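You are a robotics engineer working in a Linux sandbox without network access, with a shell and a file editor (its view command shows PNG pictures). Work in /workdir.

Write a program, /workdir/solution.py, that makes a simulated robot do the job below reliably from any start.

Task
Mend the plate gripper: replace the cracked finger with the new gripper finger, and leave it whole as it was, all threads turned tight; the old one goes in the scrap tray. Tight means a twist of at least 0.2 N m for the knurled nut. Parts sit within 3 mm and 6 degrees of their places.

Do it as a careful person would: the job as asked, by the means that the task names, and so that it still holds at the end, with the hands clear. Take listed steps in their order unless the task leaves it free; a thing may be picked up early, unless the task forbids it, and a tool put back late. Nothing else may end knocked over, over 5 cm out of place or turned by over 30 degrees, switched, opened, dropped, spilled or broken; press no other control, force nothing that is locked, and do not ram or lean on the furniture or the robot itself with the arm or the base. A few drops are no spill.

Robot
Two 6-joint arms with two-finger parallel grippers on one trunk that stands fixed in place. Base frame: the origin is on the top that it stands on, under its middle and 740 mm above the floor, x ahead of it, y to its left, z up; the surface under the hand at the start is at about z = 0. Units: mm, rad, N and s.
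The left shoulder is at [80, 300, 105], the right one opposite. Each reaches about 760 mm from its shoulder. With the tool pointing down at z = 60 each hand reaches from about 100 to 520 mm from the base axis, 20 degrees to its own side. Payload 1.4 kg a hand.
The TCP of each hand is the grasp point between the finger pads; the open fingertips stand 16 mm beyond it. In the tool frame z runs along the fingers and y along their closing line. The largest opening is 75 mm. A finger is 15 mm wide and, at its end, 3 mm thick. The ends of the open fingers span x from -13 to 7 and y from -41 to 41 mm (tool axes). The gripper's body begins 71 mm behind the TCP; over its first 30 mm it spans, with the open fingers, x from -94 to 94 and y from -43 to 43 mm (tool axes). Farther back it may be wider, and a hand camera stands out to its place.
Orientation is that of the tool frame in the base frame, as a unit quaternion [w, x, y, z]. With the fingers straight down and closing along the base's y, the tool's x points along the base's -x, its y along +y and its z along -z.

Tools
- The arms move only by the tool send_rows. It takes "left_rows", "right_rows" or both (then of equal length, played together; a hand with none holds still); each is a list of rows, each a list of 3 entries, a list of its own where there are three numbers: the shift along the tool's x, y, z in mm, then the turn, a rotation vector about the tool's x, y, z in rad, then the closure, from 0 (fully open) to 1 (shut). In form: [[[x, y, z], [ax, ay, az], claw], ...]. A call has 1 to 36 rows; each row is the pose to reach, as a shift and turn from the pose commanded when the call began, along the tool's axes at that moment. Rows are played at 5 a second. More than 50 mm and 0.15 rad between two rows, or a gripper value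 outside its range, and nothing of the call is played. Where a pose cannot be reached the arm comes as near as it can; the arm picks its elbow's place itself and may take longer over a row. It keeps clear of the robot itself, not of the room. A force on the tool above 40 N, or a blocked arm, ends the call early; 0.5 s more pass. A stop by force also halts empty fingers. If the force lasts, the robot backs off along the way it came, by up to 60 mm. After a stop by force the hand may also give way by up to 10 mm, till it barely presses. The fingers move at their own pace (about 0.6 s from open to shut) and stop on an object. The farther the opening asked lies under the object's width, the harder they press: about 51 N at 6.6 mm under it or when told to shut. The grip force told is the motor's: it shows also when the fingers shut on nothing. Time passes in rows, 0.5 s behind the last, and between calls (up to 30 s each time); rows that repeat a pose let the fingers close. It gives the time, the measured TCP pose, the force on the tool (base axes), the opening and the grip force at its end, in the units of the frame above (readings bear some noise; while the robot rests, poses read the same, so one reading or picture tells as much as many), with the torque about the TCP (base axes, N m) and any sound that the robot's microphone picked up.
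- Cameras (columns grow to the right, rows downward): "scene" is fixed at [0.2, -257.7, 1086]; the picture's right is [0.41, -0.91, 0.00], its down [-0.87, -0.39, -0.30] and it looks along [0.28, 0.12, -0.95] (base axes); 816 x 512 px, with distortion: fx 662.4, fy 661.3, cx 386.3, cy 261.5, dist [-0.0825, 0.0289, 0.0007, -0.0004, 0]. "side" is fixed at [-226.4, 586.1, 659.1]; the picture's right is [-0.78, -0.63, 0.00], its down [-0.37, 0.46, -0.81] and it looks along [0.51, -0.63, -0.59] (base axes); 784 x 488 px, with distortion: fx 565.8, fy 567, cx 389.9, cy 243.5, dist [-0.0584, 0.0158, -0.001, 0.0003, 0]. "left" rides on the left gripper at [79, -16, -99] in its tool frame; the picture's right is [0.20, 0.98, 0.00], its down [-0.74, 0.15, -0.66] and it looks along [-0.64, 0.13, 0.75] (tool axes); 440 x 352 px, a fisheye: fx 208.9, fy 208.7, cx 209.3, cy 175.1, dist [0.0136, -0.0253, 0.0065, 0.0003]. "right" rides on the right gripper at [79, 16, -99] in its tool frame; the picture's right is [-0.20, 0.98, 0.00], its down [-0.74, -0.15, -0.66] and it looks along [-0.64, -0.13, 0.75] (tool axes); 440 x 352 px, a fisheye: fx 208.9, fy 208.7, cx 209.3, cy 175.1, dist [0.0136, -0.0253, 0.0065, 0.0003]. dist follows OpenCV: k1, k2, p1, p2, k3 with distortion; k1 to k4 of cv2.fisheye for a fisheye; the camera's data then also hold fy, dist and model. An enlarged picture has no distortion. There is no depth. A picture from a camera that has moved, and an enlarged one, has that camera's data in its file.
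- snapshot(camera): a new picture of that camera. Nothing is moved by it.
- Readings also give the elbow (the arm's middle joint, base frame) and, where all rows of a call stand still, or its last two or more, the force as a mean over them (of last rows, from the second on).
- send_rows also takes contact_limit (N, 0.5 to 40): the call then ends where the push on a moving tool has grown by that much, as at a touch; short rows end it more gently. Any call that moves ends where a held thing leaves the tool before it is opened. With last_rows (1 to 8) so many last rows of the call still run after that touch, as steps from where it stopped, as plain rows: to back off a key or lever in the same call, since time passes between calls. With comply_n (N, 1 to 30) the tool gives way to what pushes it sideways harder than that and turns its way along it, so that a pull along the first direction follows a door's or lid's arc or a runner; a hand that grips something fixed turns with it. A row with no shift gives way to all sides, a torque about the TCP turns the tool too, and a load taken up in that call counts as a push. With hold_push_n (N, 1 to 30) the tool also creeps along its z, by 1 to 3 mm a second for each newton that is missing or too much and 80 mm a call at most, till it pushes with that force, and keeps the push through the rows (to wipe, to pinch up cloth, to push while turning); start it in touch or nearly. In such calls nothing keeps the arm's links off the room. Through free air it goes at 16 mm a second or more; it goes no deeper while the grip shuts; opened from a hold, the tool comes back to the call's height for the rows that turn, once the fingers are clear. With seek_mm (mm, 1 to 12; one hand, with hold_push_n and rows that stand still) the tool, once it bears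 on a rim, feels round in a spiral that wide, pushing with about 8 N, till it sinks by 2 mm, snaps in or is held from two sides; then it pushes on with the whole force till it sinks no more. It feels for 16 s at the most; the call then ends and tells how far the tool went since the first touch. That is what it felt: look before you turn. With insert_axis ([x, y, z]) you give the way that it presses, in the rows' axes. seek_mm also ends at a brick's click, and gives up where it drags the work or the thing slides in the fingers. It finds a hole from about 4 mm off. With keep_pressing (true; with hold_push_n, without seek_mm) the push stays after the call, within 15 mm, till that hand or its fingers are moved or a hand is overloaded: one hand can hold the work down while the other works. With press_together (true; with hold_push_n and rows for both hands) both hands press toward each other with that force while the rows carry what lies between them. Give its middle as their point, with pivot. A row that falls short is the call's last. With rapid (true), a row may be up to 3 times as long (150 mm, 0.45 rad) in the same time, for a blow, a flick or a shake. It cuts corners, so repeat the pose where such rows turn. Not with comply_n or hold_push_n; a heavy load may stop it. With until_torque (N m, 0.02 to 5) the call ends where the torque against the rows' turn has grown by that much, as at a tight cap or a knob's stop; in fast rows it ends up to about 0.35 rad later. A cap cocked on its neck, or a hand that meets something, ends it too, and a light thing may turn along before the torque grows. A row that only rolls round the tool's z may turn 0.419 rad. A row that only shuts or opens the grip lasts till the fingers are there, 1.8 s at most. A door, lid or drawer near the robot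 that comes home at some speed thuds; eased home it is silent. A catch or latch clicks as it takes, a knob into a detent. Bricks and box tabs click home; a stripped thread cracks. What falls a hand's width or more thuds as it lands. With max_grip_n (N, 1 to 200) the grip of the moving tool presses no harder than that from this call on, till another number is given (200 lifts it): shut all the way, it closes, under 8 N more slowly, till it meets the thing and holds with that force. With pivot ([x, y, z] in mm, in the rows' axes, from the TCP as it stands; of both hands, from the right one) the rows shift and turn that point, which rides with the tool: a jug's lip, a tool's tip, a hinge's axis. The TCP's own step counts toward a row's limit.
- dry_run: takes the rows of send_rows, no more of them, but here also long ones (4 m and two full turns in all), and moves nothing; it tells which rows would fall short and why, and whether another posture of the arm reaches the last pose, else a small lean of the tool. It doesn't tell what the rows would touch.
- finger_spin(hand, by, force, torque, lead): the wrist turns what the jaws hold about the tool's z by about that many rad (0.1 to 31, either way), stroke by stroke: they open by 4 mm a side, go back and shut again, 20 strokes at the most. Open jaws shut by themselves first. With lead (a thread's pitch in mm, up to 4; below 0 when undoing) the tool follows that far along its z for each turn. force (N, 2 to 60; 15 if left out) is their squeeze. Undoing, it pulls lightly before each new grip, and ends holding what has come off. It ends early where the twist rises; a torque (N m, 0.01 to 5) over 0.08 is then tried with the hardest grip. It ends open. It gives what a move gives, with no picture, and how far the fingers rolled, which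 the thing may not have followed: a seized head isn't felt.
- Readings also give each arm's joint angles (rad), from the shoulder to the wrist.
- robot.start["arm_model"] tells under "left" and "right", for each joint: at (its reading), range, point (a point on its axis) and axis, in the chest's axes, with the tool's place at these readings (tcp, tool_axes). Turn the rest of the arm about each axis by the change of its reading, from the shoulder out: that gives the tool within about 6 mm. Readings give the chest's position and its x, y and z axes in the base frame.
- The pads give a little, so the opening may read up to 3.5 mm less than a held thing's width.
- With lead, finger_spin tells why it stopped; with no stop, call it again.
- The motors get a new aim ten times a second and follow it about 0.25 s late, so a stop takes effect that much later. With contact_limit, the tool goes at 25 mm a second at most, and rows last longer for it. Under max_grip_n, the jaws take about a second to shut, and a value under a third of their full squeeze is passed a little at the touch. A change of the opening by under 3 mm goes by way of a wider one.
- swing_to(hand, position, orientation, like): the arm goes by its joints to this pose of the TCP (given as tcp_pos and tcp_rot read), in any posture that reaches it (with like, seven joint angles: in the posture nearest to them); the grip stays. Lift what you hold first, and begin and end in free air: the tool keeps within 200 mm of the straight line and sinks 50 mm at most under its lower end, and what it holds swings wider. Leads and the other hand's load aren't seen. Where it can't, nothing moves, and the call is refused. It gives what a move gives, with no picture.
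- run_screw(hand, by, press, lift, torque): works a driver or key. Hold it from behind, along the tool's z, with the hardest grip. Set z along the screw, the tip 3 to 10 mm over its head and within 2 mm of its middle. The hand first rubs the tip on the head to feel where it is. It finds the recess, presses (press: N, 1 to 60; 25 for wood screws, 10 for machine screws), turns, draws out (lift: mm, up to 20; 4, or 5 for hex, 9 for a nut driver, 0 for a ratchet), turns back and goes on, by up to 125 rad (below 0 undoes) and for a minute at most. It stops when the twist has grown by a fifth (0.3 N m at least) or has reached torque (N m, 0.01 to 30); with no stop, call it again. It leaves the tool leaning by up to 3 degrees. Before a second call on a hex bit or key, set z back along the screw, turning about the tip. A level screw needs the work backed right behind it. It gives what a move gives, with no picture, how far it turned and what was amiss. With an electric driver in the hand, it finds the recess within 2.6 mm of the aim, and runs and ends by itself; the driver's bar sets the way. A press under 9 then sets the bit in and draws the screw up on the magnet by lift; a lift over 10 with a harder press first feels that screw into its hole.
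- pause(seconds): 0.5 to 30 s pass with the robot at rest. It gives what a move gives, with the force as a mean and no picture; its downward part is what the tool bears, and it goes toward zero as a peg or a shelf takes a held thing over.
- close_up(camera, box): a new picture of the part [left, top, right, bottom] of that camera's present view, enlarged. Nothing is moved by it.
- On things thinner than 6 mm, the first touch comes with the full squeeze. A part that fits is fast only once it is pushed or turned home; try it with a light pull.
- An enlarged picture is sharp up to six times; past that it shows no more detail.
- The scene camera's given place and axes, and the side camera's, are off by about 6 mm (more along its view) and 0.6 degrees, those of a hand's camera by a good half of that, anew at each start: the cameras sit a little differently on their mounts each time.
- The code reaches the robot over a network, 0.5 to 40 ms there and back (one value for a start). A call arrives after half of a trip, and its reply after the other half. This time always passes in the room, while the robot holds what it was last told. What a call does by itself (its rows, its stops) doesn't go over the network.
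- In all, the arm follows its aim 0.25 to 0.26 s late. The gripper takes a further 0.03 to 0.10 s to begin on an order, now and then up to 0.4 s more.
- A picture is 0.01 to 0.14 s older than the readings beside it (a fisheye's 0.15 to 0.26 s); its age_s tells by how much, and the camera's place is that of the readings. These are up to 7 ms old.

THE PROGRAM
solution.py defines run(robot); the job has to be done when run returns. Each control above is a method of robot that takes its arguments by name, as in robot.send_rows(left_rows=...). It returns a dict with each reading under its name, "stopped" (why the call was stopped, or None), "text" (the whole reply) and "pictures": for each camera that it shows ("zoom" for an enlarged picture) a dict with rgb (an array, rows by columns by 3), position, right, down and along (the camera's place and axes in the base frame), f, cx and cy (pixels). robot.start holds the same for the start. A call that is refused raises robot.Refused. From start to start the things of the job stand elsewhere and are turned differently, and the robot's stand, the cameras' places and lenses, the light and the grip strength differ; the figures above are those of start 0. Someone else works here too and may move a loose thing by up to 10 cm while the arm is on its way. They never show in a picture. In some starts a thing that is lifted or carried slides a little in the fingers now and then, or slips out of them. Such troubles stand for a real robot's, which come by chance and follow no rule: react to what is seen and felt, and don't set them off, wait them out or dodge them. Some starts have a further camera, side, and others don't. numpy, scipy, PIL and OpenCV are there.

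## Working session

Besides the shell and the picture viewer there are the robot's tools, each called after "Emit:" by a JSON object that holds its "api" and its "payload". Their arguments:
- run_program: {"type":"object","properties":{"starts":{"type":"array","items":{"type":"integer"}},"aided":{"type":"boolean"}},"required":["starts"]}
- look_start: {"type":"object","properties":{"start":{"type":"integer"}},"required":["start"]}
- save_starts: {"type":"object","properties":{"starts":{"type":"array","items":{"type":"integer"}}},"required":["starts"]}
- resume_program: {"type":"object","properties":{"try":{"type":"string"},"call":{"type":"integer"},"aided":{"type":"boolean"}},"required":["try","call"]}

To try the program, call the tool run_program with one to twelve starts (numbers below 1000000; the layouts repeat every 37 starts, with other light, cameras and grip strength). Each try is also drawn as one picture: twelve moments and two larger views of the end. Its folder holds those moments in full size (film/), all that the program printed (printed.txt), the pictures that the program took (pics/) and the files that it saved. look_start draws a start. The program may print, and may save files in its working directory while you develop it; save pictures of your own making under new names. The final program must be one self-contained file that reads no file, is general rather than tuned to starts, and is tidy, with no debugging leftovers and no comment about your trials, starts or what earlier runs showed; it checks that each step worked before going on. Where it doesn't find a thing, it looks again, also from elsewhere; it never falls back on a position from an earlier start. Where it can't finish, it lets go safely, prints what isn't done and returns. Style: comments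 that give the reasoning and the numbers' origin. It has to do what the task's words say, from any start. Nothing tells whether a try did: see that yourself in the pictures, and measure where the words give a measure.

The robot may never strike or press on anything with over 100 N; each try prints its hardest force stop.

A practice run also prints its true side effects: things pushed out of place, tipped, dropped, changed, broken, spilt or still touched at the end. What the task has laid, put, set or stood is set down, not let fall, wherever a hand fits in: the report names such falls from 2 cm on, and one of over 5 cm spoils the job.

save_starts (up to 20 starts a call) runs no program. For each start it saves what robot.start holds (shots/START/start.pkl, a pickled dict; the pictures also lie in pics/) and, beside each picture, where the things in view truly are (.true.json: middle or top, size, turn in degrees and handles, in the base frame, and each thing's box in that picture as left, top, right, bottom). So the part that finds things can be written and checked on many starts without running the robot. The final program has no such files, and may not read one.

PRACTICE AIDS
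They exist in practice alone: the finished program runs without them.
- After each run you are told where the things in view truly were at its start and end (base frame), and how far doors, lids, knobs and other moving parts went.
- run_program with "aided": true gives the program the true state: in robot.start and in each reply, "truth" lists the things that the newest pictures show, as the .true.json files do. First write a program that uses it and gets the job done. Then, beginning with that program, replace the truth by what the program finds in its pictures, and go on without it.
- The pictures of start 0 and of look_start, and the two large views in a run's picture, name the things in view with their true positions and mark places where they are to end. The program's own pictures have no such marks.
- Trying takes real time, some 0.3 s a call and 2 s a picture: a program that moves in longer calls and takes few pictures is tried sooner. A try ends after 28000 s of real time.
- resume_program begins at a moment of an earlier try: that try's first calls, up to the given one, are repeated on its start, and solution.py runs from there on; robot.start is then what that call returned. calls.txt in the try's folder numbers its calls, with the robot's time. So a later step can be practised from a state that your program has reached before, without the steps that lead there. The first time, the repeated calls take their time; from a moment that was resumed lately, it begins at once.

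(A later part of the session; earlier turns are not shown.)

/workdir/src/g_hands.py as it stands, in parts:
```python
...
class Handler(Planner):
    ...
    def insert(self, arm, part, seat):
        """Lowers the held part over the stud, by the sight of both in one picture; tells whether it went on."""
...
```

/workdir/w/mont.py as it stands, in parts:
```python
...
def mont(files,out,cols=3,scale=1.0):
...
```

Emit:
{"api": "run_program", "payload": {"starts": [1043,1047,1048,1049,1050,1051,1052,1053,1054,1055,1056,1057]}}

```text
start 1043: the program ran to its end; ended at 707 s after 448 calls; force stops 0; side effects: none; picture: runs/057_start1043/film.png
truly, at the start (base frame, mm): gripper finger middle [207.0, 108.0, 42.0], turned 90.0 degrees; finger clamp middle [257.0, 108.0, 52.0], turned -90.0 degrees; gripper finger middle [256.0, -156.0, 23.0], turned -118.0 degrees; finger clamp middle [257.0, -8.0, 52.0], turned -90.0 degrees; knurled nut middle [268.0, 108.0, 65.0], turned -90.0 degrees; knurled nut middle [268.0, -8.0, 65.0], turned -90.0 degrees; cracked finger middle [207.0, -8.0, 42.0], turned -90.0 degrees; scrap top [320.0, 293.0, 4.0], turned -90.0 degrees; scrap tray middle [320.0, 293.0, 15.0], turned -90.0 degrees; leaflet middle [529.0, -182.0, 133.0], turned -103.0 degrees; spares rest middle [258.0, -157.0, 9.0], turned -118.0 degrees
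truly, at the end (base frame, mm): gripper finger middle [207.0, 108.0, 42.0], turned 90.0 degrees; finger clamp middle [257.0, 108.0, 52.0], turned -90.0 degrees; gripper finger middle [206.0, -8.0, 42.0], turned -90.0 degrees; finger clamp middle [257.0, -8.0, 52.0], turned -90.0 degrees; knurled nut middle [268.0, 108.0, 65.0], turned -111.0 degrees; knurled nut middle [268.0, -8.0, 65.0], turned 4.0 degrees; cracked finger middle [320.0, 293.0, 10.0], turned -90.0 degrees; scrap top [320.0, 293.0, 4.0], turned -90.0 degrees; scrap tray middle [320.0, 293.0, 15.0], turned -90.0 degrees; spares rest middle [258.0, -157.0, 9.0], turned -118.0 degrees
The plate gripper is mended.

start 1047: the program ran to its end; ended at 742 s after 467 calls; force stops 0; side effects: none; picture: runs/057_start1047/film.png
truly, at the start (base frame, mm): gripper finger middle [207.0, 108.0, 42.0], turned 90.0 degrees; finger clamp middle [257.0, 108.0, 52.0], turned -90.0 degrees; gripper finger middle [114.0, -94.0, 23.0], turned -94.0 degrees; finger clamp middle [257.0, -8.0, 52.0], turned -90.0 degrees; knurled nut middle [268.0, 108.0, 65.0], turned -90.0 degrees; knurled nut middle [268.0, -8.0, 65.0], turned -90.0 degrees; cracked finger middle [207.0, -8.0, 42.0], turned -90.0 degrees; scrap top [265.0, 225.0, 4.0], turned -92.0 degrees; leaflet middle [532.0, -112.0, 133.0], turned -103.0 degrees; scrap tray middle [265.0, 225.0, 15.0], turned -92.0 degrees; spares rest middle [116.0, -95.0, 9.0], turned -94.0 degrees
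truly, at the end (base frame, mm): gripper finger middle [207.0, 108.0, 42.0], turned 90.0 degrees; finger clamp middle [257.0, 108.0, 52.0], turned -90.0 degrees; gripper finger middle [207.0, -9.0, 42.0], turned -89.0 degrees; finger clamp middle [257.0, -8.0, 52.0], turned -90.0 degrees; knurled nut middle [268.0, 108.0, 65.0], turned -110.0 degrees; knurled nut middle [268.0, -8.0, 65.0], turned -143.0 degrees; cracked finger middle [263.0, 224.0, 10.0], turned -91.0 degrees; scrap top [264.0, 218.0, 4.0], turned -92.0 degrees; scrap tray middle [264.0, 218.0, 15.0], turned -92.0 degrees; spares rest middle [116.0, -95.0, 9.0], turned -94.0 degrees
The plate gripper is mended.

start 1048: the simulator could not run this start; take another

start 1049: the program ran to its end; ended at 763 s after 454 calls; force stops 0; side effects: none; picture: runs/057_start1049/film.png
truly, at the start (base frame, mm): gripper finger middle [257.0, 108.0, 42.0], turned 90.0 degrees; finger clamp middle [307.0, 108.0, 52.0], turned -90.0 degrees; gripper finger middle [194.0, -121.0, 23.0], turned -80.0 degrees; finger clamp middle [307.0, -8.0, 52.0], turned -90.0 degrees; knurled nut middle [318.0, 108.0, 65.0], turned -90.0 degrees; knurled nut middle [318.0, -8.0, 65.0], turned -90.0 degrees; cracked finger middle [257.0, -8.0, 42.0], turned -90.0 degrees; scrap top [262.0, 239.0, 4.0], turned -74.0 degrees; leaflet middle [512.0, -318.0, 133.0], turned -93.0 degrees; scrap tray middle [262.0, 239.0, 15.0], turned -74.0 degrees; spares rest middle [195.0, -121.0, 9.0], turned -80.0 degrees
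truly, at the end (base frame, mm): gripper finger middle [257.0, 108.0, 42.0], turned 90.0 degrees; finger clamp middle [307.0, 108.0, 52.0], turned -90.0 degrees; gripper finger middle [257.0, -10.0, 42.0], turned -88.0 degrees; finger clamp middle [307.0, -8.0, 52.0], turned -90.0 degrees; knurled nut middle [318.0, 108.0, 65.0], turned -111.0 degrees; knurled nut middle [318.0, -8.0, 65.0], turned -139.0 degrees; cracked finger middle [260.0, 238.0, 10.0], turned -74.0 degrees; scrap top [263.0, 231.0, 4.0], turned -75.0 degrees; scrap tray middle [263.0, 231.0, 15.0], turned -75.0 degrees; spares rest middle [195.0, -121.0, 9.0], turned -80.0 degrees
The plate gripper is mended.

start 1050: the program ran to its end; ended at 4038 s after 1726 calls; force stops 0; side effects: none; picture: runs/057_start1050/film.png
truly, at the start (base frame, mm): gripper finger middle [257.0, 8.0, 42.0], turned 90.0 degrees; finger clamp middle [307.0, 8.0, 52.0], turned -90.0 degrees; gripper finger middle [220.0, -202.0, 23.0], turned -71.0 degrees; finger clamp middle [307.0, -108.0, 52.0], turned -90.0 degrees; knurled nut middle [318.0, 8.0, 65.0], turned -90.0 degrees; knurled nut middle [318.0, -108.0, 65.0], turned -90.0 degrees; cracked finger middle [257.0, -108.0, 42.0], turned -90.0 degrees; scrap top [216.0, 136.0, 4.0], turned -84.0 degrees; leaflet middle [516.0, -355.0, 133.0], turned -87.0 degrees; spares rest middle [221.0, -202.0, 9.0], turned -71.0 degrees; scrap tray middle [216.0, 136.0, 15.0], turned -84.0 degrees
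truly, at the end (base frame, mm): gripper finger middle [257.0, 9.0, 42.0], turned 89.0 degrees; finger clamp middle [307.0, 8.0, 52.0], turned -91.0 degrees; gripper finger middle [220.0, -204.0, 23.0], turned -73.0 degrees; finger clamp middle [319.0, -324.0, 5.0], turned -90.0 degrees; knurled nut middle [318.0, 8.0, 65.0], turned -91.0 degrees; knurled nut middle [339.0, -243.0, 9.0], turned -78.0 degrees; cracked finger middle [260.0, -150.0, 27.0], turned 75.0 degrees; scrap top [216.0, 136.0, 4.0], turned -84.0 degrees; spares rest middle [221.0, -202.0, 9.0], turned -71.0 degrees; scrap tray middle [216.0, 136.0, 15.0], turned -84.0 degrees; leaflet middle [516.0, -355.0, 133.0], turned -87.0 degrees
Stopped: too much went wrong
Not done: the cracked finger is not in the tray; the new finger is not fitted; the clamp is not fitted; the knurled nut is not known to be tight; the other knurled nut is not known to be tight

start 1051: the program ran to its end; ended at 924 s after 613 calls; force stops 0; side effects: none; picture: runs/057_start1051/film.png
truly, at the start (base frame, mm): gripper finger middle [257.0, 108.0, 42.0], turned 90.0 degrees; finger clamp middle [307.0, 108.0, 52.0], turned -90.0 degrees; gripper finger middle [237.0, -121.0, 23.0], turned -112.0 degrees; finger clamp middle [307.0, -8.0, 52.0], turned -90.0 degrees; knurled nut middle [318.0, 108.0, 65.0], turned -90.0 degrees; knurled nut middle [318.0, -8.0, 65.0], turned -90.0 degrees; cracked finger middle [257.0, -8.0, 42.0], turned -90.0 degrees; scrap top [370.0, 205.0, 4.0], turned -86.0 degrees; scrap tray middle [370.0, 205.0, 15.0], turned -86.0 degrees; leaflet middle [552.0, -282.0, 133.0], turned -80.0 degrees; spares rest middle [238.0, -121.0, 9.0], turned -112.0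 degrees
truly, at the end (base frame, mm): gripper finger middle [257.0, 108.0, 42.0], turned 90.0 degrees; finger clamp middle [307.0, 108.0, 52.0], turned -90.0 degrees; gripper finger middle [257.0, -7.0, 42.0], turned -91.0 degrees; finger clamp middle [307.0, -8.0, 52.0], turned -90.0 degrees; knurled nut middle [318.0, 108.0, 65.0], turned -111.0 degrees; knurled nut middle [318.0, -8.0, 65.0], turned -14.0 degrees; cracked finger middle [373.0, 204.0, 10.0], turned -87.0 degrees; scrap top [370.0, 198.0, 4.0], turned -88.0 degrees; scrap tray middle [370.0, 198.0, 15.0], turned -88.0 degrees; spares rest middle [239.0, -121.0, 9.0], turned -112.0 degrees
The plate gripper is mended.

start 1052: the program ran to its end; ended at 693 s after 438 calls; force stops 0; side effects: none; picture: runs/057_start1052/film.png
truly, at the start (base frame, mm): gripper finger middle [207.0, 58.0, 42.0], turned 90.0 degrees; finger clamp middle [257.0, 58.0, 52.0], turned -90.0 degrees; gripper finger middle [270.0, -160.0, 23.0], turned -65.0 degrees; finger clamp middle [257.0, -58.0, 52.0], turned -90.0 degrees; knurled nut middle [268.0, 58.0, 65.0], turned -90.0 degrees; knurled nut middle [268.0, -58.0, 65.0], turned -90.0 degrees; cracked finger middle [207.0, -58.0, 42.0], turned -90.0 degrees; scrap top [260.0, 194.0, 4.0], turned -89.0 degrees; leaflet middle [515.0, -337.0, 133.0], turned -98.0 degrees; scrap tray middle [260.0, 194.0, 15.0], turned -89.0 degrees; spares rest middle [271.0, -160.0, 9.0], turned -65.0 degrees
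truly, at the end (base frame, mm): gripper finger middle [207.0, 58.0, 42.0], turned 90.0 degrees; finger clamp middle [257.0, 58.0, 52.0], turned -90.0 degrees; gripper finger middle [206.0, -58.0, 42.0], turned -90.0 degrees; finger clamp middle [257.0, -58.0, 52.0], turned -91.0 degrees; knurled nut middle [268.0, 58.0, 65.0], turned -111.0 degrees; knurled nut middle [268.0, -58.0, 65.0], turned 63.0 degrees; cracked finger middle [258.0, 190.0, 10.0], turned -89.0 degrees; scrap top [259.0, 186.0, 4.0], turned -90.0 degrees; scrap tray middle [259.0, 186.0, 15.0], turned -90.0 degrees; spares rest middle [271.0, -160.0, 9.0], turned -65.0 degrees
The plate gripper is mended.

start 1053: the program ran to its end; ended at 952 s after 639 calls; force stops 0; side effects: none; picture: runs/057_start1053/film.png
truly, at the start (base frame, mm): gripper finger middle [257.0, 8.0, 42.0], turned 90.0 degrees; finger clamp middle [307.0, 8.0, 52.0], turned -90.0 degrees; gripper finger middle [244.0, -233.0, 23.0], turned -71.0 degrees; finger clamp middle [307.0, -108.0, 52.0], turned -90.0 degrees; knurled nut middle [318.0, 8.0, 65.0], turned -90.0 degrees; knurled nut middle [318.0, -108.0, 65.0], turned -90.0 degrees; cracked finger middle [257.0, -108.0, 42.0], turned -90.0 degrees; scrap top [230.0, 171.0, 4.0], turned -125.0 degrees; leaflet middle [581.0, -366.0, 133.0], turned -86.0 degrees; spares rest middle [245.0, -232.0, 9.0], turned -71.0 degrees; scrap tray middle [230.0, 171.0, 15.0], turned -125.0 degrees
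truly, at the end (base frame, mm): gripper finger middle [257.0, 8.0, 42.0], turned 90.0 degrees; finger clamp middle [307.0, 8.0, 52.0], turned -90.0 degrees; gripper finger middle [256.0, -107.0, 42.0], turned -90.0 degrees; finger clamp middle [307.0, -108.0, 52.0], turned 89.0 degrees; knurled nut middle [318.0, 8.0, 65.0], turned -111.0 degrees; knurled nut middle [318.0, -108.0, 65.0], turned -35.0 degrees; cracked finger middle [236.0, 183.0, 10.0], turned -122.0 degrees; scrap top [230.0, 181.0, 4.0], turned -123.0 degrees; spares rest middle [245.0, -232.0, 9.0], turned -71.0 degrees; scrap tray middle [230.0, 181.0, 15.0], turned -123.0 degrees
The plate gripper is mended.

start 1054: the program ran to its end; ended at 674 s after 429 calls; force stops 0; side effects: none; picture: runs/057_start1054/film.png
truly, at the start (base frame, mm): gripper finger middle [257.0, 8.0, 42.0], turned 90.0 degrees; finger clamp middle [307.0, 8.0, 52.0], turned -90.0 degrees; gripper finger middle [165.0, -178.0, 23.0], turned -112.0 degrees; finger clamp middle [307.0, -108.0, 52.0], turned -90.0 degrees; knurled nut middle [318.0, 8.0, 65.0], turned -90.0 degrees; knurled nut middle [318.0, -108.0, 65.0], turned -90.0 degrees; cracked finger middle [257.0, -108.0, 42.0], turned -90.0 degrees; scrap top [217.0, 164.0, 4.0], turned -115.0 degrees; leaflet middle [586.0, -241.0, 133.0], turned -98.0 degrees; scrap tray middle [217.0, 164.0, 15.0], turned -115.0 degrees; spares rest middle [166.0, -179.0, 9.0], turned -112.0 degrees
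truly, at the end (base frame, mm): gripper finger middle [257.0, 8.0, 42.0], turned 90.0 degrees; finger clamp middle [307.0, 8.0, 52.0], turned -90.0 degrees; gripper finger middle [256.0, -108.0, 42.0], turned -90.0 degrees; finger clamp middle [307.0, -108.0, 52.0], turned -91.0 degrees; knurled nut middle [318.0, 8.0, 65.0], turned -111.0 degrees; knurled nut middle [318.0, -108.0, 65.0], turned 70.0 degrees; cracked finger middle [217.0, 161.0, 10.0], turned 50.0 degrees; scrap top [214.0, 162.0, 4.0], turned -115.0 degrees; spares rest middle [166.0, -179.0, 9.0], turned -112.0 degrees; scrap tray middle [214.0, 162.0, 15.0], turned -115.0 degrees
The plate gripper is mended.

start 1055: the program ran to its end; ended at 703 s after 448 calls; force stops 0; side effects: none; picture: runs/057_start1055/film.png
truly, at the start (base frame, mm): gripper finger middle [257.0, 58.0, 42.0], turned 90.0 degrees; finger clamp middle [307.0, 58.0, 52.0], turned -90.0 degrees; gripper finger middle [227.0, -132.0, 23.0], turned -88.0 degrees; finger clamp middle [307.0, -58.0, 52.0], turned -90.0 degrees; knurled nut middle [318.0, 58.0, 65.0], turned -90.0 degrees; knurled nut middle [318.0, -58.0, 65.0], turned -90.0 degrees; cracked finger middle [257.0, -58.0, 42.0], turned -90.0 degrees; scrap top [294.0, 228.0, 4.0], turned -100.0 degrees; scrap tray middle [294.0, 228.0, 15.0], turned -100.0 degrees; leaflet middle [569.0, -259.0, 133.0], turned -96.0 degrees; spares rest middle [228.0, -132.0, 9.0], turned -88.0 degrees
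truly, at the end (base frame, mm): gripper finger middle [257.0, 58.0, 42.0], turned 90.0 degrees; finger clamp middle [307.0, 58.0, 52.0], turned -90.0 degrees; gripper finger middle [257.0, -58.0, 42.0], turned -90.0 degrees; finger clamp middle [307.0, -58.0, 52.0], turned -89.0 degrees; knurled nut middle [318.0, 58.0, 65.0], turned -111.0 degrees; knurled nut middle [318.0, -58.0, 65.0], turned -138.0 degrees; cracked finger middle [290.0, 225.0, 10.0], turned -99.0 degrees; scrap top [292.0, 220.0, 4.0], turned -100.0 degrees; scrap tray middle [292.0, 220.0, 15.0], turned -100.0 degrees; spares rest middle [228.0, -132.0, 9.0], turned -88.0 degrees
The plate gripper is mended.

start 1056: the program ran to its end; ended at 761 s after 490 calls; force stops 0; side effects: none; picture: runs/057_start1056/film.png
truly, at the start (base frame, mm): gripper finger middle [257.0, 8.0, 42.0], turned 90.0 degrees; finger clamp middle [307.0, 8.0, 52.0], turned -90.0 degrees; gripper finger middle [278.0, -190.0, 23.0], turned -76.0 degrees; finger clamp middle [307.0, -108.0, 52.0], turned -90.0 degrees; knurled nut middle [318.0, 8.0, 65.0], turned -90.0 degrees; knurled nut middle [318.0, -108.0, 65.0], turned -90.0 degrees; cracked finger middle [257.0, -108.0, 42.0], turned -90.0 degrees; scrap top [392.0, 179.0, 4.0], turned -92.0 degrees; scrap tray middle [392.0, 179.0, 15.0], turned -92.0 degrees; leaflet middle [560.0, -354.0, 133.0], turned -83.0 degrees; spares rest middle [279.0, -190.0, 9.0], turned -76.0 degrees
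truly, at the end (base frame, mm): gripper finger middle [257.0, 8.0, 42.0], turned 90.0 degrees; finger clamp middle [307.0, 8.0, 52.0], turned -90.0 degrees; gripper finger middle [257.0, -108.0, 42.0], turned -90.0 degrees; finger clamp middle [307.0, -108.0, 52.0], turned -91.0 degrees; knurled nut middle [318.0, 8.0, 65.0], turned -111.0 degrees; knurled nut middle [318.0, -108.0, 65.0], turned 69.0 degrees; cracked finger middle [390.0, 175.0, 10.0], turned -92.0 degrees; scrap top [393.0, 171.0, 4.0], turned -92.0 degrees; spares rest middle [279.0, -190.0, 9.0], turned -76.0 degrees
The plate gripper is mended.

start 1057: the program ran to its end; ended at 683 s after 437 calls; force stops 0; side effects: none; picture: runs/057_start1057/film.png
truly, at the start (base frame, mm): gripper finger middle [157.0, -42.0, 42.0], turned 90.0 degrees; finger clamp middle [207.0, -42.0, 52.0], turned -90.0 degrees; gripper finger middle [312.0, -261.0, 23.0], turned -103.0 degrees; finger clamp middle [207.0, -158.0, 52.0], turned -90.0 degrees; knurled nut middle [218.0, -42.0, 65.0], turned -90.0 degrees; knurled nut middle [218.0, -158.0, 65.0], turned -90.0 degrees; cracked finger middle [157.0, -158.0, 42.0], turned -90.0 degrees; scrap top [191.0, 141.0, 4.0], turned -60.0 degrees; leaflet middle [529.0, -362.0, 133.0], turned -92.0 degrees; spares rest middle [314.0, -261.0, 9.0], turned -103.0 degrees; scrap tray middle [191.0, 141.0, 15.0], turned -60.0 degrees
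truly, at the end (base frame, mm): gripper finger middle [157.0, -42.0, 42.0], turned 90.0 degrees; finger clamp middle [207.0, -42.0, 52.0], turned -90.0 degrees; gripper finger middle [156.0, -159.0, 42.0], turned -89.0 degrees; finger clamp middle [207.0, -158.0, 52.0], turned -89.0 degrees; knurled nut middle [218.0, -42.0, 65.0], turned -111.0 degrees; knurled nut middle [218.0, -158.0, 65.0], turned 82.0 degrees; cracked finger middle [195.0, 134.0, 10.0], turned -61.0 degrees; scrap top [194.0, 134.0, 4.0], turned -60.0 degrees; spares rest middle [314.0, -261.0, 9.0], turned -103.0 degrees; scrap tray middle [194.0, 134.0, 15.0], turned -60.0 degrees; leaflet middle [529.0, -362.0, 133.0], turned -92.0 degrees
The plate gripper is mended.
```

View /workdir/runs/057_start1050/film.png

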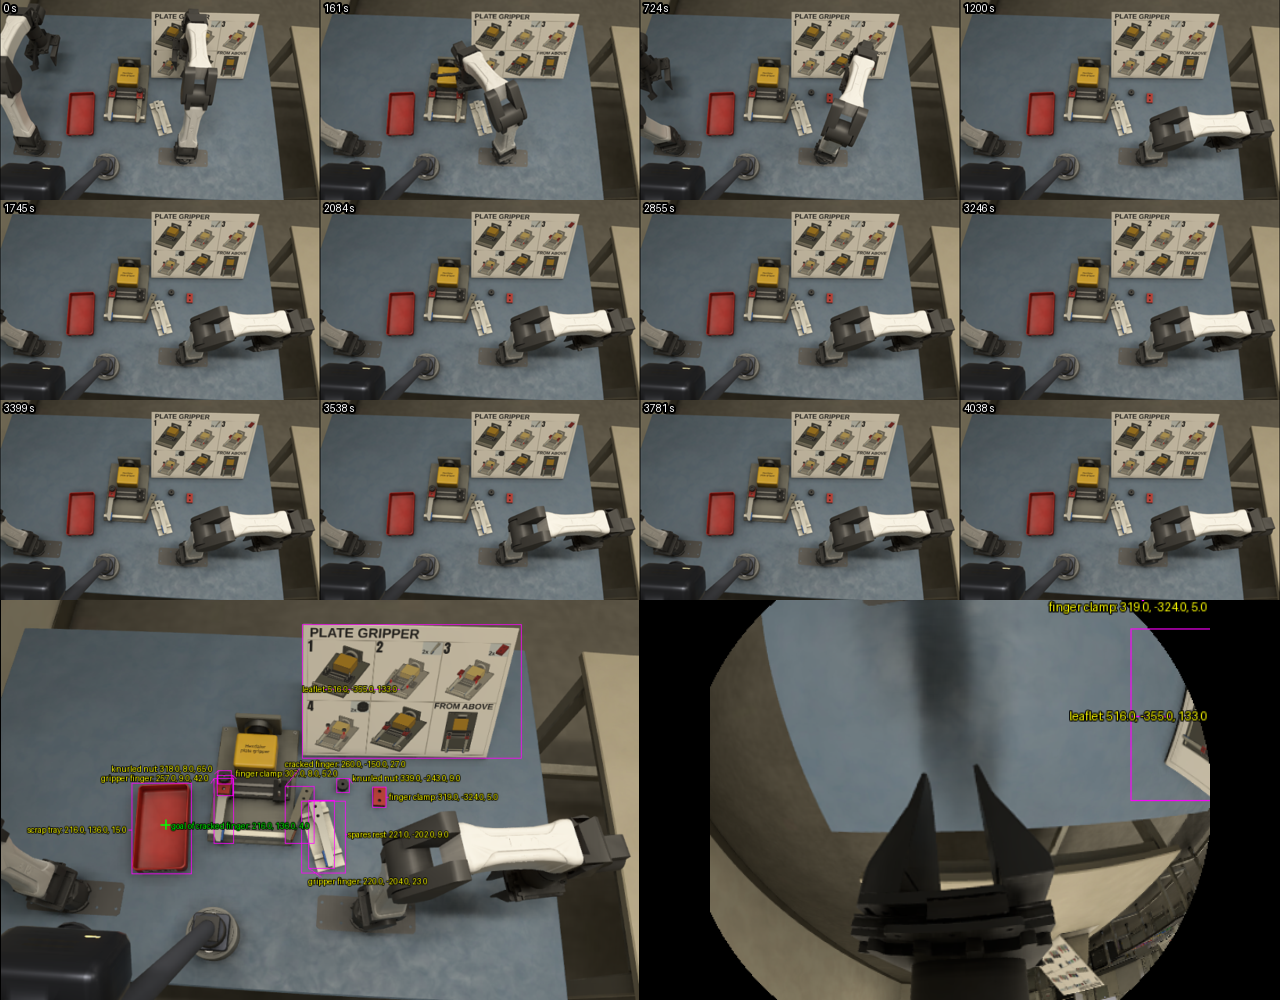

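View /workdir/runs/057_start1053/film.png

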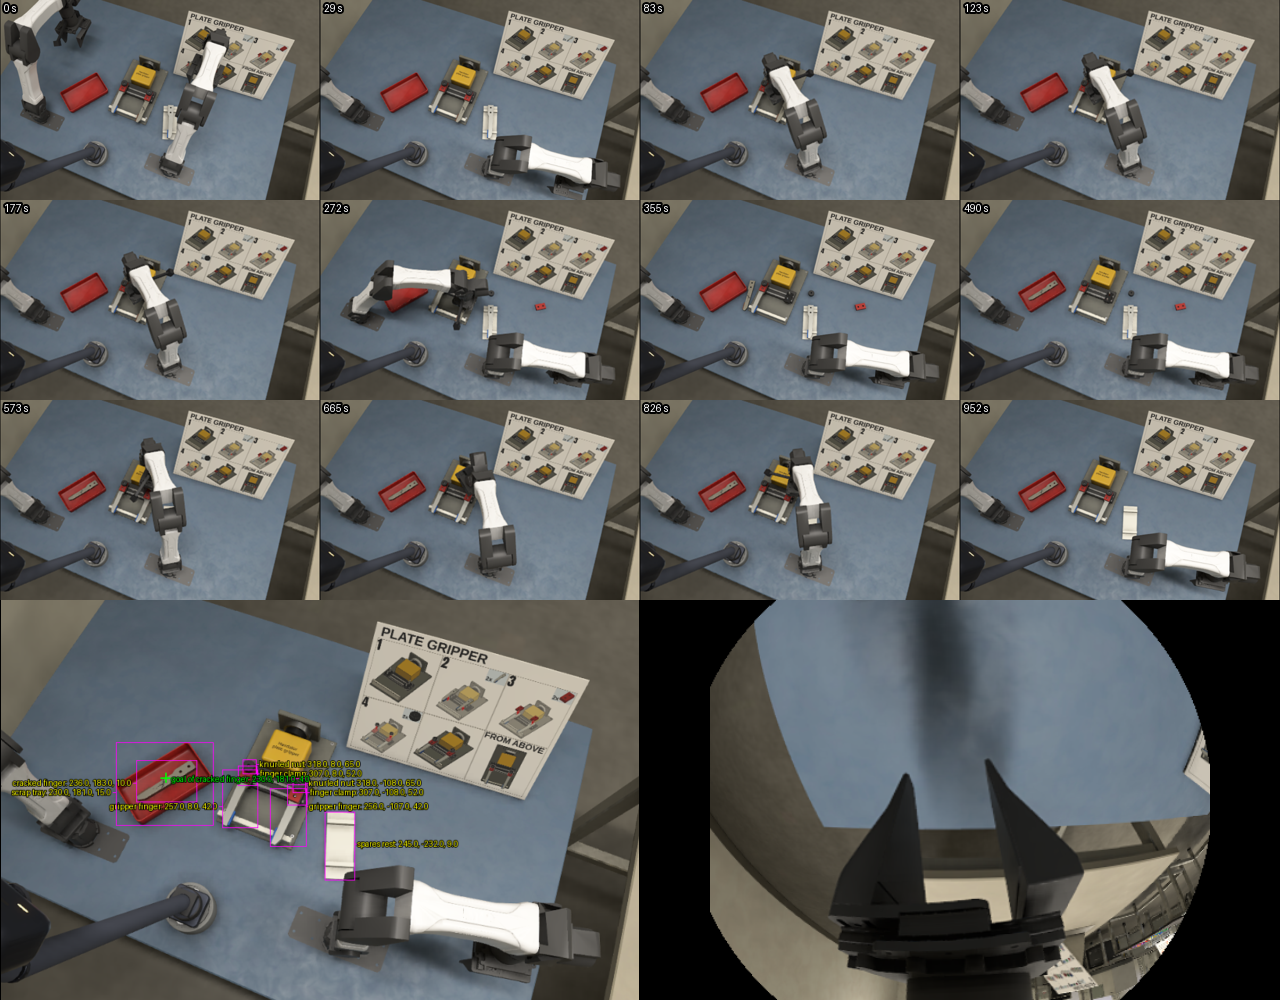

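```bash
cd /workdir; for d in runs/057_*; do echo "$d swing_to: $(grep -n swing_to $d/calls.txt | cut -d: -f1 | tr '\n' ' ')"; done; sed -n 140,330p runs/057_start1050/calls.txt | awk '{printf "%s:%s ", $1,substr($4,1,2)}'; echo; ls runs/057_start1050/pics | grep png | sed -n 60,190p | tr '\n' ' '; mkdir -p w/keep; for s in 1050 1053; do mkdir -p w/keep/$s; for f in $(ls runs/057_start$s/pics | awk -F_ '$1<640'); do cp runs/057_start$s/pics/$f w/keep/$s/; done; done; du -sh w/keep; cat src/c_models.py
```

```text
runs/057_start1043 swing_to: 1 3 
runs/057_start1047 swing_to: 1 3 
runs/057_start1049 swing_to: 1 3 
runs/057_start1050 swing_to: 1 3 151 
runs/057_start1051 swing_to: 1 3 206 
runs/057_start1052 swing_to: 1 3 
runs/057_start1053 swing_to: 1 3 129 175 
runs/057_start1054 swing_to: 1 3 
runs/057_start1055 swing_to: 1 3 
runs/057_start1056 swing_to: 1 3 
runs/057_start1057 swing_to: 1 3 
140:se 141:se 142:se 143:se 144:se 145:se 146:se 147:pa 148:cl 149:sn 150:se 151:sw 152:se 153:cl 154:cl 155:cl 156:cl 157:cl 158:sn 159:cl 160:cl 161:cl 162:cl 163:cl 164:cl 165:cl 166:cl 167:cl 168:cl 169:cl 170:cl 171:cl 172:cl 173:cl 174:cl 175:cl 176:cl 177:cl 178:cl 179:cl 180:cl 181:se 182:se 183:sn 184:cl 185:cl 186:cl 187:cl 188:cl 189:cl 190:cl 191:cl 192:cl 193:cl 194:cl 195:cl 196:cl 197:cl 198:cl 199:cl 200:cl 201:cl 202:cl 203:cl 204:se 205:se 206:sn 207:cl 208:cl 209:cl 210:cl 211:cl 212:cl 213:cl 214:cl 215:cl 216:cl 217:cl 218:cl 219:cl 220:cl 221:cl 222:cl 223:cl 224:cl 225:cl 226:cl 227:cl 228:cl 229:cl 230:cl 231:se 232:se 233:cl 234:cl 235:cl 236:cl 237:cl 238:sn 239:cl 240:cl 241:cl 242:cl 243:cl 244:cl 245:cl 246:cl 247:cl 248:cl 249:cl 250:cl 251:cl 252:cl 253:cl 254:cl 255:cl 256:cl 257:cl 258:cl 259:cl 260:cl 261:se 262:se 263:sn 264:cl 265:cl 266:cl 267:cl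 268:cl 269:cl 270:cl 271:cl 272:cl 273:cl 274:cl 275:cl 276:cl 277:cl 278:cl 279:cl 280:cl 281:cl 282:cl 283:cl 284:cl 285:cl 286:cl 287:cl 288:se 289:se 290:sn 291:cl 292:cl 293:cl 294:cl 295:cl 296:cl 297:cl 298:cl 299:cl 300:cl 301:cl 302:cl 303:cl 304:cl 305:cl 306:cl 307:cl 308:cl 309:cl 310:cl 311:cl 312:se 313:cl 314:se 315:pa 316:sn 317:se 318:se 319:cl 320:cl 321:cl 322:cl 323:cl 324:cl 325:sn 326:cl 327:cl 328:cl 329:cl 330:cl 
1044_zoom.png 1047_scene.png 1048_zoom.png 1049_zoom.png 1050_zoom.png 1051_zoom.png 1052_zoom.png 1053_zoom.png 1054_zoom.png 1055_zoom.png 1056_zoom.png 1057_zoom.png 1058_zoom.png 1059_zoom.png 1060_zoom.png 1061_zoom.png 1062_zoom.png 1063_zoom.png 1064_zoom.png 1065_zoom.png 1066_zoom.png 1067_zoom.png 1068_zoom.png 1069_zoom.png 106_right.png 1070_zoom.png 1071_zoom.png 1072_zoom.png 1078_zoom.png 1079_right.png 1082_zoom.png 1083_right.png 1086_zoom.png 1087_right.png 1090_zoom.png 1091_zoom.png 1092_zoom.png 1093_zoom.png 1094_zoom.png 1095_scene.png 1096_zoom.png 1097_zoom.png 1098_zoom.png 1099_zoom.png 1100_zoom.png 1101_zoom.png 1102_zoom.png 1103_zoom.png 1104_zoom.png 1105_zoom.png 1106_zoom.png 1107_zoom.png 1108_zoom.png 1109_zoom.png 1110_zoom.png 1111_zoom.png 1112_zoom.png 1113_zoom.png 1114_zoom.png 1115_zoom.png 1116_zoom.png 1117_zoom.png 1118_zoom.png 1122_zoom.png 1125_zoom.png 1128_zoom.png 1131_zoom.png 1132_zoom.png 1133_zoom.png 1134_zoom.png 1135_zoom.png 1136_scene.png 1137_zoom.png 1138_zoom.png 1139_zoom.png 1140_zoom.png 1141_zoom.png 1142_zoom.png 1143_zoom.png 1144_zoom.png 1145_zoom.png 1146_zoom.png 1147_zoom.png 1148_zoom.png 1149_zoom.png 1150_zoom.png 1151_zoom.png 1152_zoom.png 1153_zoom.png 1154_zoom.png 1155_zoom.png 1156_zoom.png 1157_zoom.png 1158_zoom.png 1159_zoom.png 1164_zoom.png 1165_right.png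 1168_zoom.png 1169_right.png 1172_zoom.png 1173_right.png 1182_zoom.png 1183_zoom.png 1184_zoom.png 1185_zoom.png 1186_zoom.png 1187_scene.png 1188_zoom.png 1189_zoom.png 1190_zoom.png 1191_zoom.png 1195_zoom.png 1196_left.png 1199_zoom.png 1200_left.png 1202_zoom.png 1203_zoom.png 1204_zoom.png 1205_zoom.png 1206_zoom.png 1207_scene.png 1208_zoom.png 1209_zoom.png 1210_zoom.png 1211_zoom.png 1212_zoom.png 1213_zoom.png 1214_zoom.png 1218_zoom.png 1219_left.png 121_zoom.png 241M	w/keep

# ---------------------------------------------------------------- the things
# Sizes were measured by fitting these solids to pictures taken from all round; they hold to
# about 0.2 mm. Colours (top, side) are rough: only the way in which they change at an edge counts.

TABLE = (120, 142, 165)
STEEL = ((205, 198, 182), (140, 134, 120))
PLATE = ((140, 135, 120), (105, 100, 90))
RED = ((205, 62, 52), (140, 35, 28))
BLACK = ((30, 29, 27), (26, 25, 23))
KNOB = ((62, 60, 56), (38, 36, 34))
CASTING = ((68, 65, 60), (48, 46, 42))
RAIL = ((170, 165, 155), (80, 76, 70))
WHITE = ((248, 243, 230), (150, 146, 135))
YELLOW = ((225, 165, 30), (200, 145, 25))
BLUE = ((60, 115, 195), (35, 80, 160))
BROWN = ((165, 100, 68), (115, 65, 42))
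PAPER = (235, 225, 200)
GRIPPER = ((42, 41, 40), (42, 41, 40))
DARK_LEVEL = 40  # added before ratios are taken, so that grain in dark parts doesn't count

SPAN = 116.0  # between the two studs
PIN = -22.0   # the locating pin, from its stud
HEAD, TIP = -10.0, -135.0  # of a finger, likewise
FINGER_SEAT, CLAMP_SEAT, NUT_SEAT = 36.6, 47.2, 57.0  # heights of the parts' undersides
FINGER_THICK, CLAMP_THICK, NUT_HEIGHT = 10.7, 9.8, 17.4
STUD_TOP, PIN_TOP = 70.0, 56.0
TRAY_FLOOR, REST_TOP = 4.0, 17.0
NUT_GRIP = 18.5


def prism(outline, z0, z1):
    return np.array([[x, y, z] for z in (z0, z1) for x, y in outline], float)


def box(x0, x1, y0, y1, z0, z1):
    return prism([(x0, y0), (x1, y0), (x1, y1), (x0, y1)], z0, z1)


def lathe(x, y, *rings, sides=16):
    """A round solid about (x, y), from (radius, height) pairs."""
    return np.array([[x + r * np.cos(a), y + r * np.sin(a), z] for r, z in rings
                     for a in np.arange(sides) * 2 * np.pi / sides])


def hole(x, radius, z, colour):
    """A hole is drawn as a dark spot."""
    return lathe(x, 0, (radius, z - 0.02), (radius, z + 0.02)), (colour, colour)


def rounded(x0, x1, y0, y1, z0, z1, r):
    """A box whose upright and upper edges are rounded."""
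    centres = [(x1 - r, y1 - r), (x0 + r, y1 - r), (x0 + r, y0 + r), (x1 - r, y0 + r)]
    rings = [(r, z0)] + [(r * np.cos(e), z1 - r + r * np.sin(e)) for e in np.arange(4) * np.pi / 6]
    return np.array([[x + out * np.cos(a), y + out * np.sin(a), z] for out, z in rings
                     for k, (x, y) in enumerate(centres) for a in (2 * k + np.arange(3)) * np.pi / 4])


# Each loose part has its origin in its underside, on the stud's axis, and x away from the finger's tip.

def finger_solids(body, pad):
    return [(prism([(11.4, -12.2), (11.4, 12.2), (-30, 12.2), (-40.2, 7.05), (-32.7, -11.95)], 0, FINGER_THICK), body),
            (prism([(-32.7, -11.95), (-40.2, 7.05), (-135, 7.05), (-135, -1.95), (-120, -8.9)], 0, FINGER_THICK), body),
            (box(-132, -98.1, 7.05, 10.9, 1.8, 9.4), pad)] + [
        hole(x, 3.6, z, (45, 38, 34)) for x in (0, PIN) for z in (0, FINGER_THICK)]


def clamp_solids():
    holes = [hole(x, 3.5, CLAMP_THICK, (70, 18, 15)) for x in (0, PIN)]
    return [(box(-32.9, 10.9, -12.9, 12.9, 0, CLAMP_THICK), RED)] + holes


def nut_solids():
    return [(lathe(0, 0, (12.9, 4.3), (12.9, 16.6), (12.2, NUT_HEIGHT), sides=24), KNOB),
            (lathe(0, 0, (8, 0), (8, 4.3)), KNOB), hole(0, 3.2, NUT_HEIGHT, (18, 17, 16))]


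def lifted(solids, height):
    return [(corners + [0, 0, height], colours) for corners, colours in solids]


def unit_solids():
    """The plate gripper without its nuts and what comes off. Its origin is on the table, under the stud of the
    side to be mended; x points to the motor and y to the other stud."""
    def across(x0, x1, y, z0, z1):
        return box(x0, x1, y, SPAN - y, z0, z1)

    both = [(box(-33.7, 13.3, -13.65, 13.65, 27.5, FINGER_SEAT), BLACK),
            (lathe(-93.1, -21.95, (4, 6.8), (4, 7)), WHITE)]
    sound = lifted(finger_solids(WHITE, BLUE), FINGER_SEAT) + lifted(clamp_solids(), CLAMP_SEAT)
    pins = [(lathe(x, 0, (3, FINGER_SEAT), (3, top - 1.3), (1.8, top), sides=12), STEEL)
            for x, top in ((0, STUD_TOP), (PIN, PIN_TOP))]
    return both + pins + [(corners * [1, -1, 1] + [0, SPAN, 0], colours) for corners, colours in both + sound] + [
        (across(-123, 153.6, -31.8, 0, 6.8), PLATE), (across(-116.2, -103.95, -27.1, 6.8, 35.2), WHITE),
        (across(-23.2, 30.6, -20.95, 6.8, 19.1), CASTING), (across(-20.2, -13.1, -18.3, 19.1, 26), RAIL),
        (across(-0.05, 6.95, -18.3, 19.1, 26), RAIL), (rounded(30.8, 112.8, 14, SPAN - 14, 8.8, 62, 5.1), YELLOW),
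        (across(141.2, 150.3, 8.8, 6.8, 74.9), (PLATE[0], (80, 76, 68)))]


def rest_solids():
    return [(box(-75, 75, -30, 30, 0, 5), STEEL)] + [(box(x, x + 10, -30, 30, 5, REST_TOP), STEEL) for x in (-50, 45)]


def tray_solids():
    """Its walls lean outward by 3 mm, and its corners are cut."""
    def ring(inset, z):
        corner = np.array([[95, 49], [89, 55]]) - inset * np.array([[1, 0.4], [0.4, 1]])
        return prism(np.vstack([corner, corner[::-1] * [-1, 1], -corner, corner[::-1] * [1, -1]]), z, z)[:8]

    rings = np.array([ring(0, 30), ring(3, 30), ring(3, 0), ring(6, 0)])
    walls = [(rings[:, [k - 1, k]].reshape(-1, 3), RED) for k in range(8)]
    return [(prism(rings[3, :, :2], 0, TRAY_FLOOR), RED)] + walls


def leaflet_solids():
    """An A3 board that leans back on a stand; x points away from the reader."""
    board = [[x, y, z] for x, z in ((-94, 2), (-91, 0), (50, 267), (53, 265)) for y in (-210, 210)]
    stand = [[x, y, z] for x, z in ((-88, 0), (96, 0), (30, 215)) for y in (-150, 150)]
    return [(np.array(board, float), (PAPER, PAPER)), (np.array(stand, float), (TABLE, TABLE))]


def robot_solids():
    """The robot's post, the plates that its arms stand on, and the room round their bases that the
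    arms themselves keep out of; in the base frame."""
    return [(lathe(0, 0, (42, 0), (42, 30)), PLATE), (lathe(0, 0, (25, 30), (25, 300)), GRIPPER)] + [
        solid for y in (-300, 300) for solid in ((box(25, 97, y - 100, y + 100, 0, 12), PLATE),
                                                 (lathe(60, y, (68, 0), (68, 220)), GRIPPER))]


def jaw_solids(opening):
    """The robot's own two jaws, in tool axes."""
    kink = [[7.85, -0.3, -13.4], [7.85, 6.85, -13.4], [-16.9, 0, -1], [-16.9, 4.85, -1]]
    tip = [[7.55, 0, 13.8], [7.55, 2.2, 13.8], [-3.5, 0, 14.25], [-3.5, 1.6, 14.25]]
    root = [[7.45, 1.75, -55], [7.45, 24.45, -55], [14.85, 1.75, -67], [14.85, 19.6, -67]]
    back = [[-65.5, y, z] for y in (3.1, 17.6) for z in (-57, -67)]
    return [((np.array(corners) + [0, opening / 2, 0]) * [1, side, 1], GRIPPER)
            for side in (1, -1) for corners in (tip + kink, kink + root + back)]


PALM = [(box(-75, 20, -50, 50, -100, -69), GRIPPER)]


def body_solids(eye):
    """The gripper's body as the task gives it, and its camera, at eye, on a stalk."""
    camera = np.vstack([box(-17, 17, -17, 17, -17, 17) + eye, [[0, 0, -190]]])
    return [(box(-94, 22, -50, 50, -190, -71), GRIPPER), (camera, GRIPPER)]
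```

```bash
cd /workdir && sed -n 95,400p runs/057_start1053/calls.txt | awk '{printf "%s:%s ", $1,substr($4,1,2)}' | sed 's/[0-9]*:cl //g'; echo; ls w/keep/1053 | grep -E "scene.png|right.png|left.png" | tr '\n' ' '; cat w/mont.py; cat w/off.py | head -40
```

```text
95:se 96:se 97:se 98:pa 100:sn 101:se 102:pa 104:sn 105:se 106:se 107:se 108:se 109:pa 111:sn 112:se 113:se 114:pa 116:sn 117:se 118:se 119:se 120:se 121:se 122:se 123:se 124:se 125:pa 127:sn 128:se 129:sw 130:se 131:se 136:sn 151:se 152:pa 153:sn 154:se 155:se 156:pa 158:sn 159:se 160:pa 162:sn 163:se 164:se 165:se 166:se 167:se 168:se 169:se 170:se 171:pa 173:sn 174:se 175:sw 176:se 182:sn 187:se 188:se 189:pa 191:sn 192:se 193:se 194:se 195:se 201:sn 206:se 207:se 208:pa 210:sn 211:se 212:se 213:se 214:se 219:sn 227:sn 232:se 233:se 234:pa 236:sn 237:se 238:pa 240:sn 241:se 242:pa 244:sn 245:se 246:se 247:se 248:se 249:se 250:se 251:se 252:se 258:sn 263:se 264:se 265:pa 267:sn 268:se 269:pa 271:sn 272:se 273:pa 275:sn 276:se 277:se 278:se 279:se 285:sn 290:se 291:se 292:pa 294:sn 295:se 296:se 297:se 298:se 299:se 300:se 301:se 302:se 303:se 304:pa 306:sn 307:se 308:pa 310:sn 311:se 312:pa 314:sn 315:se 316:se 317:se 318:se 319:pa 321:sn 322:se 323:se 324:se 325:pa 327:sn 328:se 329:se 330:se 331:se 332:se 333:se 334:se 335:pa 337:sn 338:se 339:pa 341:sn 342:se 343:pa 345:sn 346:se 347:se 348:pa 350:sn 351:se 352:pa 354:sn 355:se 356:se 357:se 358:pa 360:sn 361:se 362:se 363:pa 365:se 366:se 367:se 368:se 369:se 370:se 371:se 372:pa 374:se 375:pa 377:sn 378:se 379:pa 381:sn 382:se 383:se 384:pa 386:sn 387:se 388:se 389:se 390:pa 392:sn 393:se 394:se 395:se 396:pa 398:sn 399:se 400:pa 
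000_left.png 000_right.png 000_scene.png 006_scene.png 008_scene.png 013_scene.png 015_scene.png 018_scene.png 023_right.png 028_right.png 033_right.png 036_right.png 041_right.png 074_right.png 106_right.png 122_right.png 126_right.png 134_right.png 140_right.png 152_right.png 162_scene.png 179_left.png 185_left.png 189_left.png 201_left.png 211_scene.png 221_right.png 231_scene.png 241_right.png 250_scene.png 258_scene.png 267_right.png 272_right.png 276_right.png 291_scene.png 300_right.png 305_right.png 309_right.png 319_scene.png 328_left.png 341_left.png 345_left.png 349_left.png 356_left.png 363_right.png 373_right.png 377_right.png 382_right.png 387_right.png 391_right.png 397_right.png 415_right.png 419_right.png 424_right.png 430_right.png 437_right.png 441_right.png 447_right.png 453_right.png 459_right.png 465_right.png 469_right.png 473_right.png 480_scene.png 518_right.png 522_right.png 527_right.png 533_right.png 539_right.png 543_right.png 548_right.png 551_right.png 555_right.png 586_right.png 617_right.png import sys, cv2, numpy as np
def mont(files,out,cols=3,scale=1.0):
    ims=[cv2.imread(f) if isinstance(f,str) else f for f in files]
    ims=[cv2.resize(i,None,fx=scale,fy=scale,interpolation=cv2.INTER_CUBIC if scale>1 else cv2.INTER_AREA) for i in ims]
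    H=max(i.shape[0] for i in ims); W=max(i.shape[1] for i in ims)
    rows=(len(ims)+cols-1)//cols
    M=np.zeros((rows*H,cols*W,3),np.uint8)
    for k,i in enumerate(ims):
        M[k//cols*H:k//cols*H+i.shape[0],k%cols*W:k%cols*W+i.shape[1]]=i
        if isinstance(files[k],str): cv2.putText(M,files[k].split('/')[-1][:-4],(k%cols*W+4,k//cols*H+16),0,0.5,(0,255,255),1)
    cv2.imwrite(out,M)
if __name__=='__main__':
    mont(sys.argv[4:],sys.argv[1],int(sys.argv[2]),float(sys.argv[3]))
import glob,pickle,sys,json
sys.path.insert(0,'/workdir/w')
for f in sorted(glob.glob('/workdir/src/[a-z]_*.py')): exec(open(f).read())
np.set_printoptions(linewidth=200,suppress=True,precision=2)
from mont import mont
def log(run): return pickle.load(open(f'/workdir/runs/{run}/log.pkl','rb'))
def view_of(L,i): return View(list(L[i][2]['pictures'].values())[0])
def draw(view,pts,scale=2,im=None,col=(0,255,0),r=12):
    if im is None: im=cv2.resize(view.rgb[...,::-1],None,fx=scale,fy=scale,interpolation=cv2.INTER_CUBIC)
    for p in view.pixels(pts):
        if abs(p).max()<5000: cv2.circle(im,tuple(np.round(((p+.5)*scale-.5)*16).astype(int)),r,col,-1,cv2.LINE_AA,4)
    return im
def overlay(fit,scale=2):
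    ims=[];k=0
    for o in fit.outlines:
        P=apply(fit.T,o.points); g=fit.good[k:k+len(P)]; k+=len(P)
        ims.append(draw(o.view,P[~g],scale,draw(o.view,P[g],scale),(255,0,255)))
    return ims
def shot(s):
    st=pickle.load(open(f'/workdir/shots/{s}/start.pkl','rb'))
    return st
```

```bash
cd /workdir/w/keep/1053 && python3 ../../mont.py /tmp/m1.png 4 0.75 134_right.png 140_right.png 152_right.png 415_right.png 419_right.png 424_right.png 430_right.png 437_right.png; ls | grep png | awk -F_ '$1>140 && $1<165 || $1>395 && $1<416' | tr '\n' ' '; python3 - <<'EOF'
import cv2,sys
sys.path.insert(0,'/workdir/w')
from mont import mont
ims=[cv2.imread(f'{n}_scene.png')[170:350,200:620] for n in ('162','211','231','250','291','319')]
mont(ims,'/tmp/m2.png',2,1.5)
EOF
```

```text
151_zoom.png 152_right.png 158_zoom.png 159_zoom.png 160_zoom.png 161_zoom.png 162_scene.png 163_zoom.png 164_zoom.png 396_zoom.png 397_right.png 401_zoom.png 411_zoom.png 414_zoom.png 415_right.png 
```

View /tmp/m2.png

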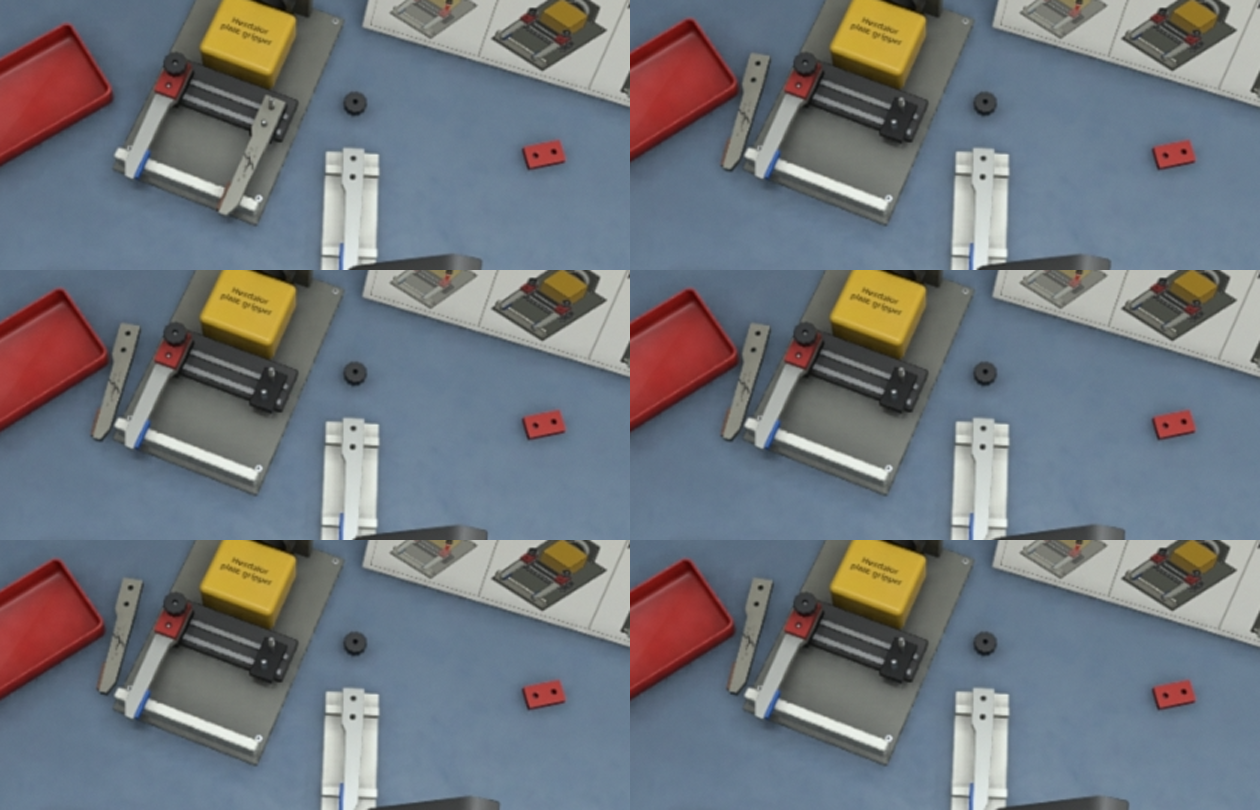

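```bash
cd /workdir/w/keep/1053 && python3 ../../mont.py /tmp/m1.png 3 0.55 163_zoom.png 411_zoom.png 414_zoom.png 401_zoom.png 418_zoom.png 436_zoom.png 2>&1 | tail -1; cd ../1050; ls | grep -E "scene.png|right.png|left.png" | awk -F_ '$1>160' | tr '\n' ' '; cd /workdir; echo; sed -n 310,1726p runs/057_start1050/calls.txt | awk '{printf "%s ", substr($4,1,2)}' | sed 's/\(cl \)\{3,\}/C /g; s/pa cl sn /L /g; s/pa cl /l /g; s/se /m/g; s/C sn C /S /g' | cut -c1-2500
```

```text
164_right.png 176_right.png 185_scene.png 214_scene.png 240_scene.png 275_scene.png 302_scene.png 331_scene.png 359_left.png 368_scene.png 394_left.png 398_left.png 405_scene.png 425_scene.png 451_scene.png 482_scene.png 514_right.png 518_right.png 522_right.png 531_scene.png 559_scene.png 588_right.png 592_right.png 600_scene.png 632_right.png 
cl cl mcl mpa sn mmS mmL mL mS mmsn C mmsn C mmS mmmL mL mL mmmS mmsn C mmmmL mL mmS mmmL mmmS mmmL mL mL mL mL mmmmmmmmmmS mmL mmS mmmL mL mL mmL mL mL mmmS mmmL mL mL mmmS mmsn C mmmmL mL mL mmS mmL mL mL mmmS mmmL mL mL mmmS mmsn C mmmmL mL mL mmS mml ml ml mmS mmmL mL mL mmmmmmmmS mmL mL mS mmL mmS mmmL mL mL mmL mL mL mmL mmmS mmmL mL mL mmL mmmS mmmL mL mL mmL mL mL mmmS mmmL mmmS mmL mmS mmL mmS mmmL mL mL mmL mmmS mmL mmmS mmL mmS mmmL mL mL mmL mmmS mmL mL mS mmL mL mmS mmL mL mL mmmmmmmmmS mml ml ml mmS mmL mL mS mmmL mL mL mmL mL mL mmL mL mL mmmmS mmmL mL mL mmL mL mL mmmmmmmmmmm
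```

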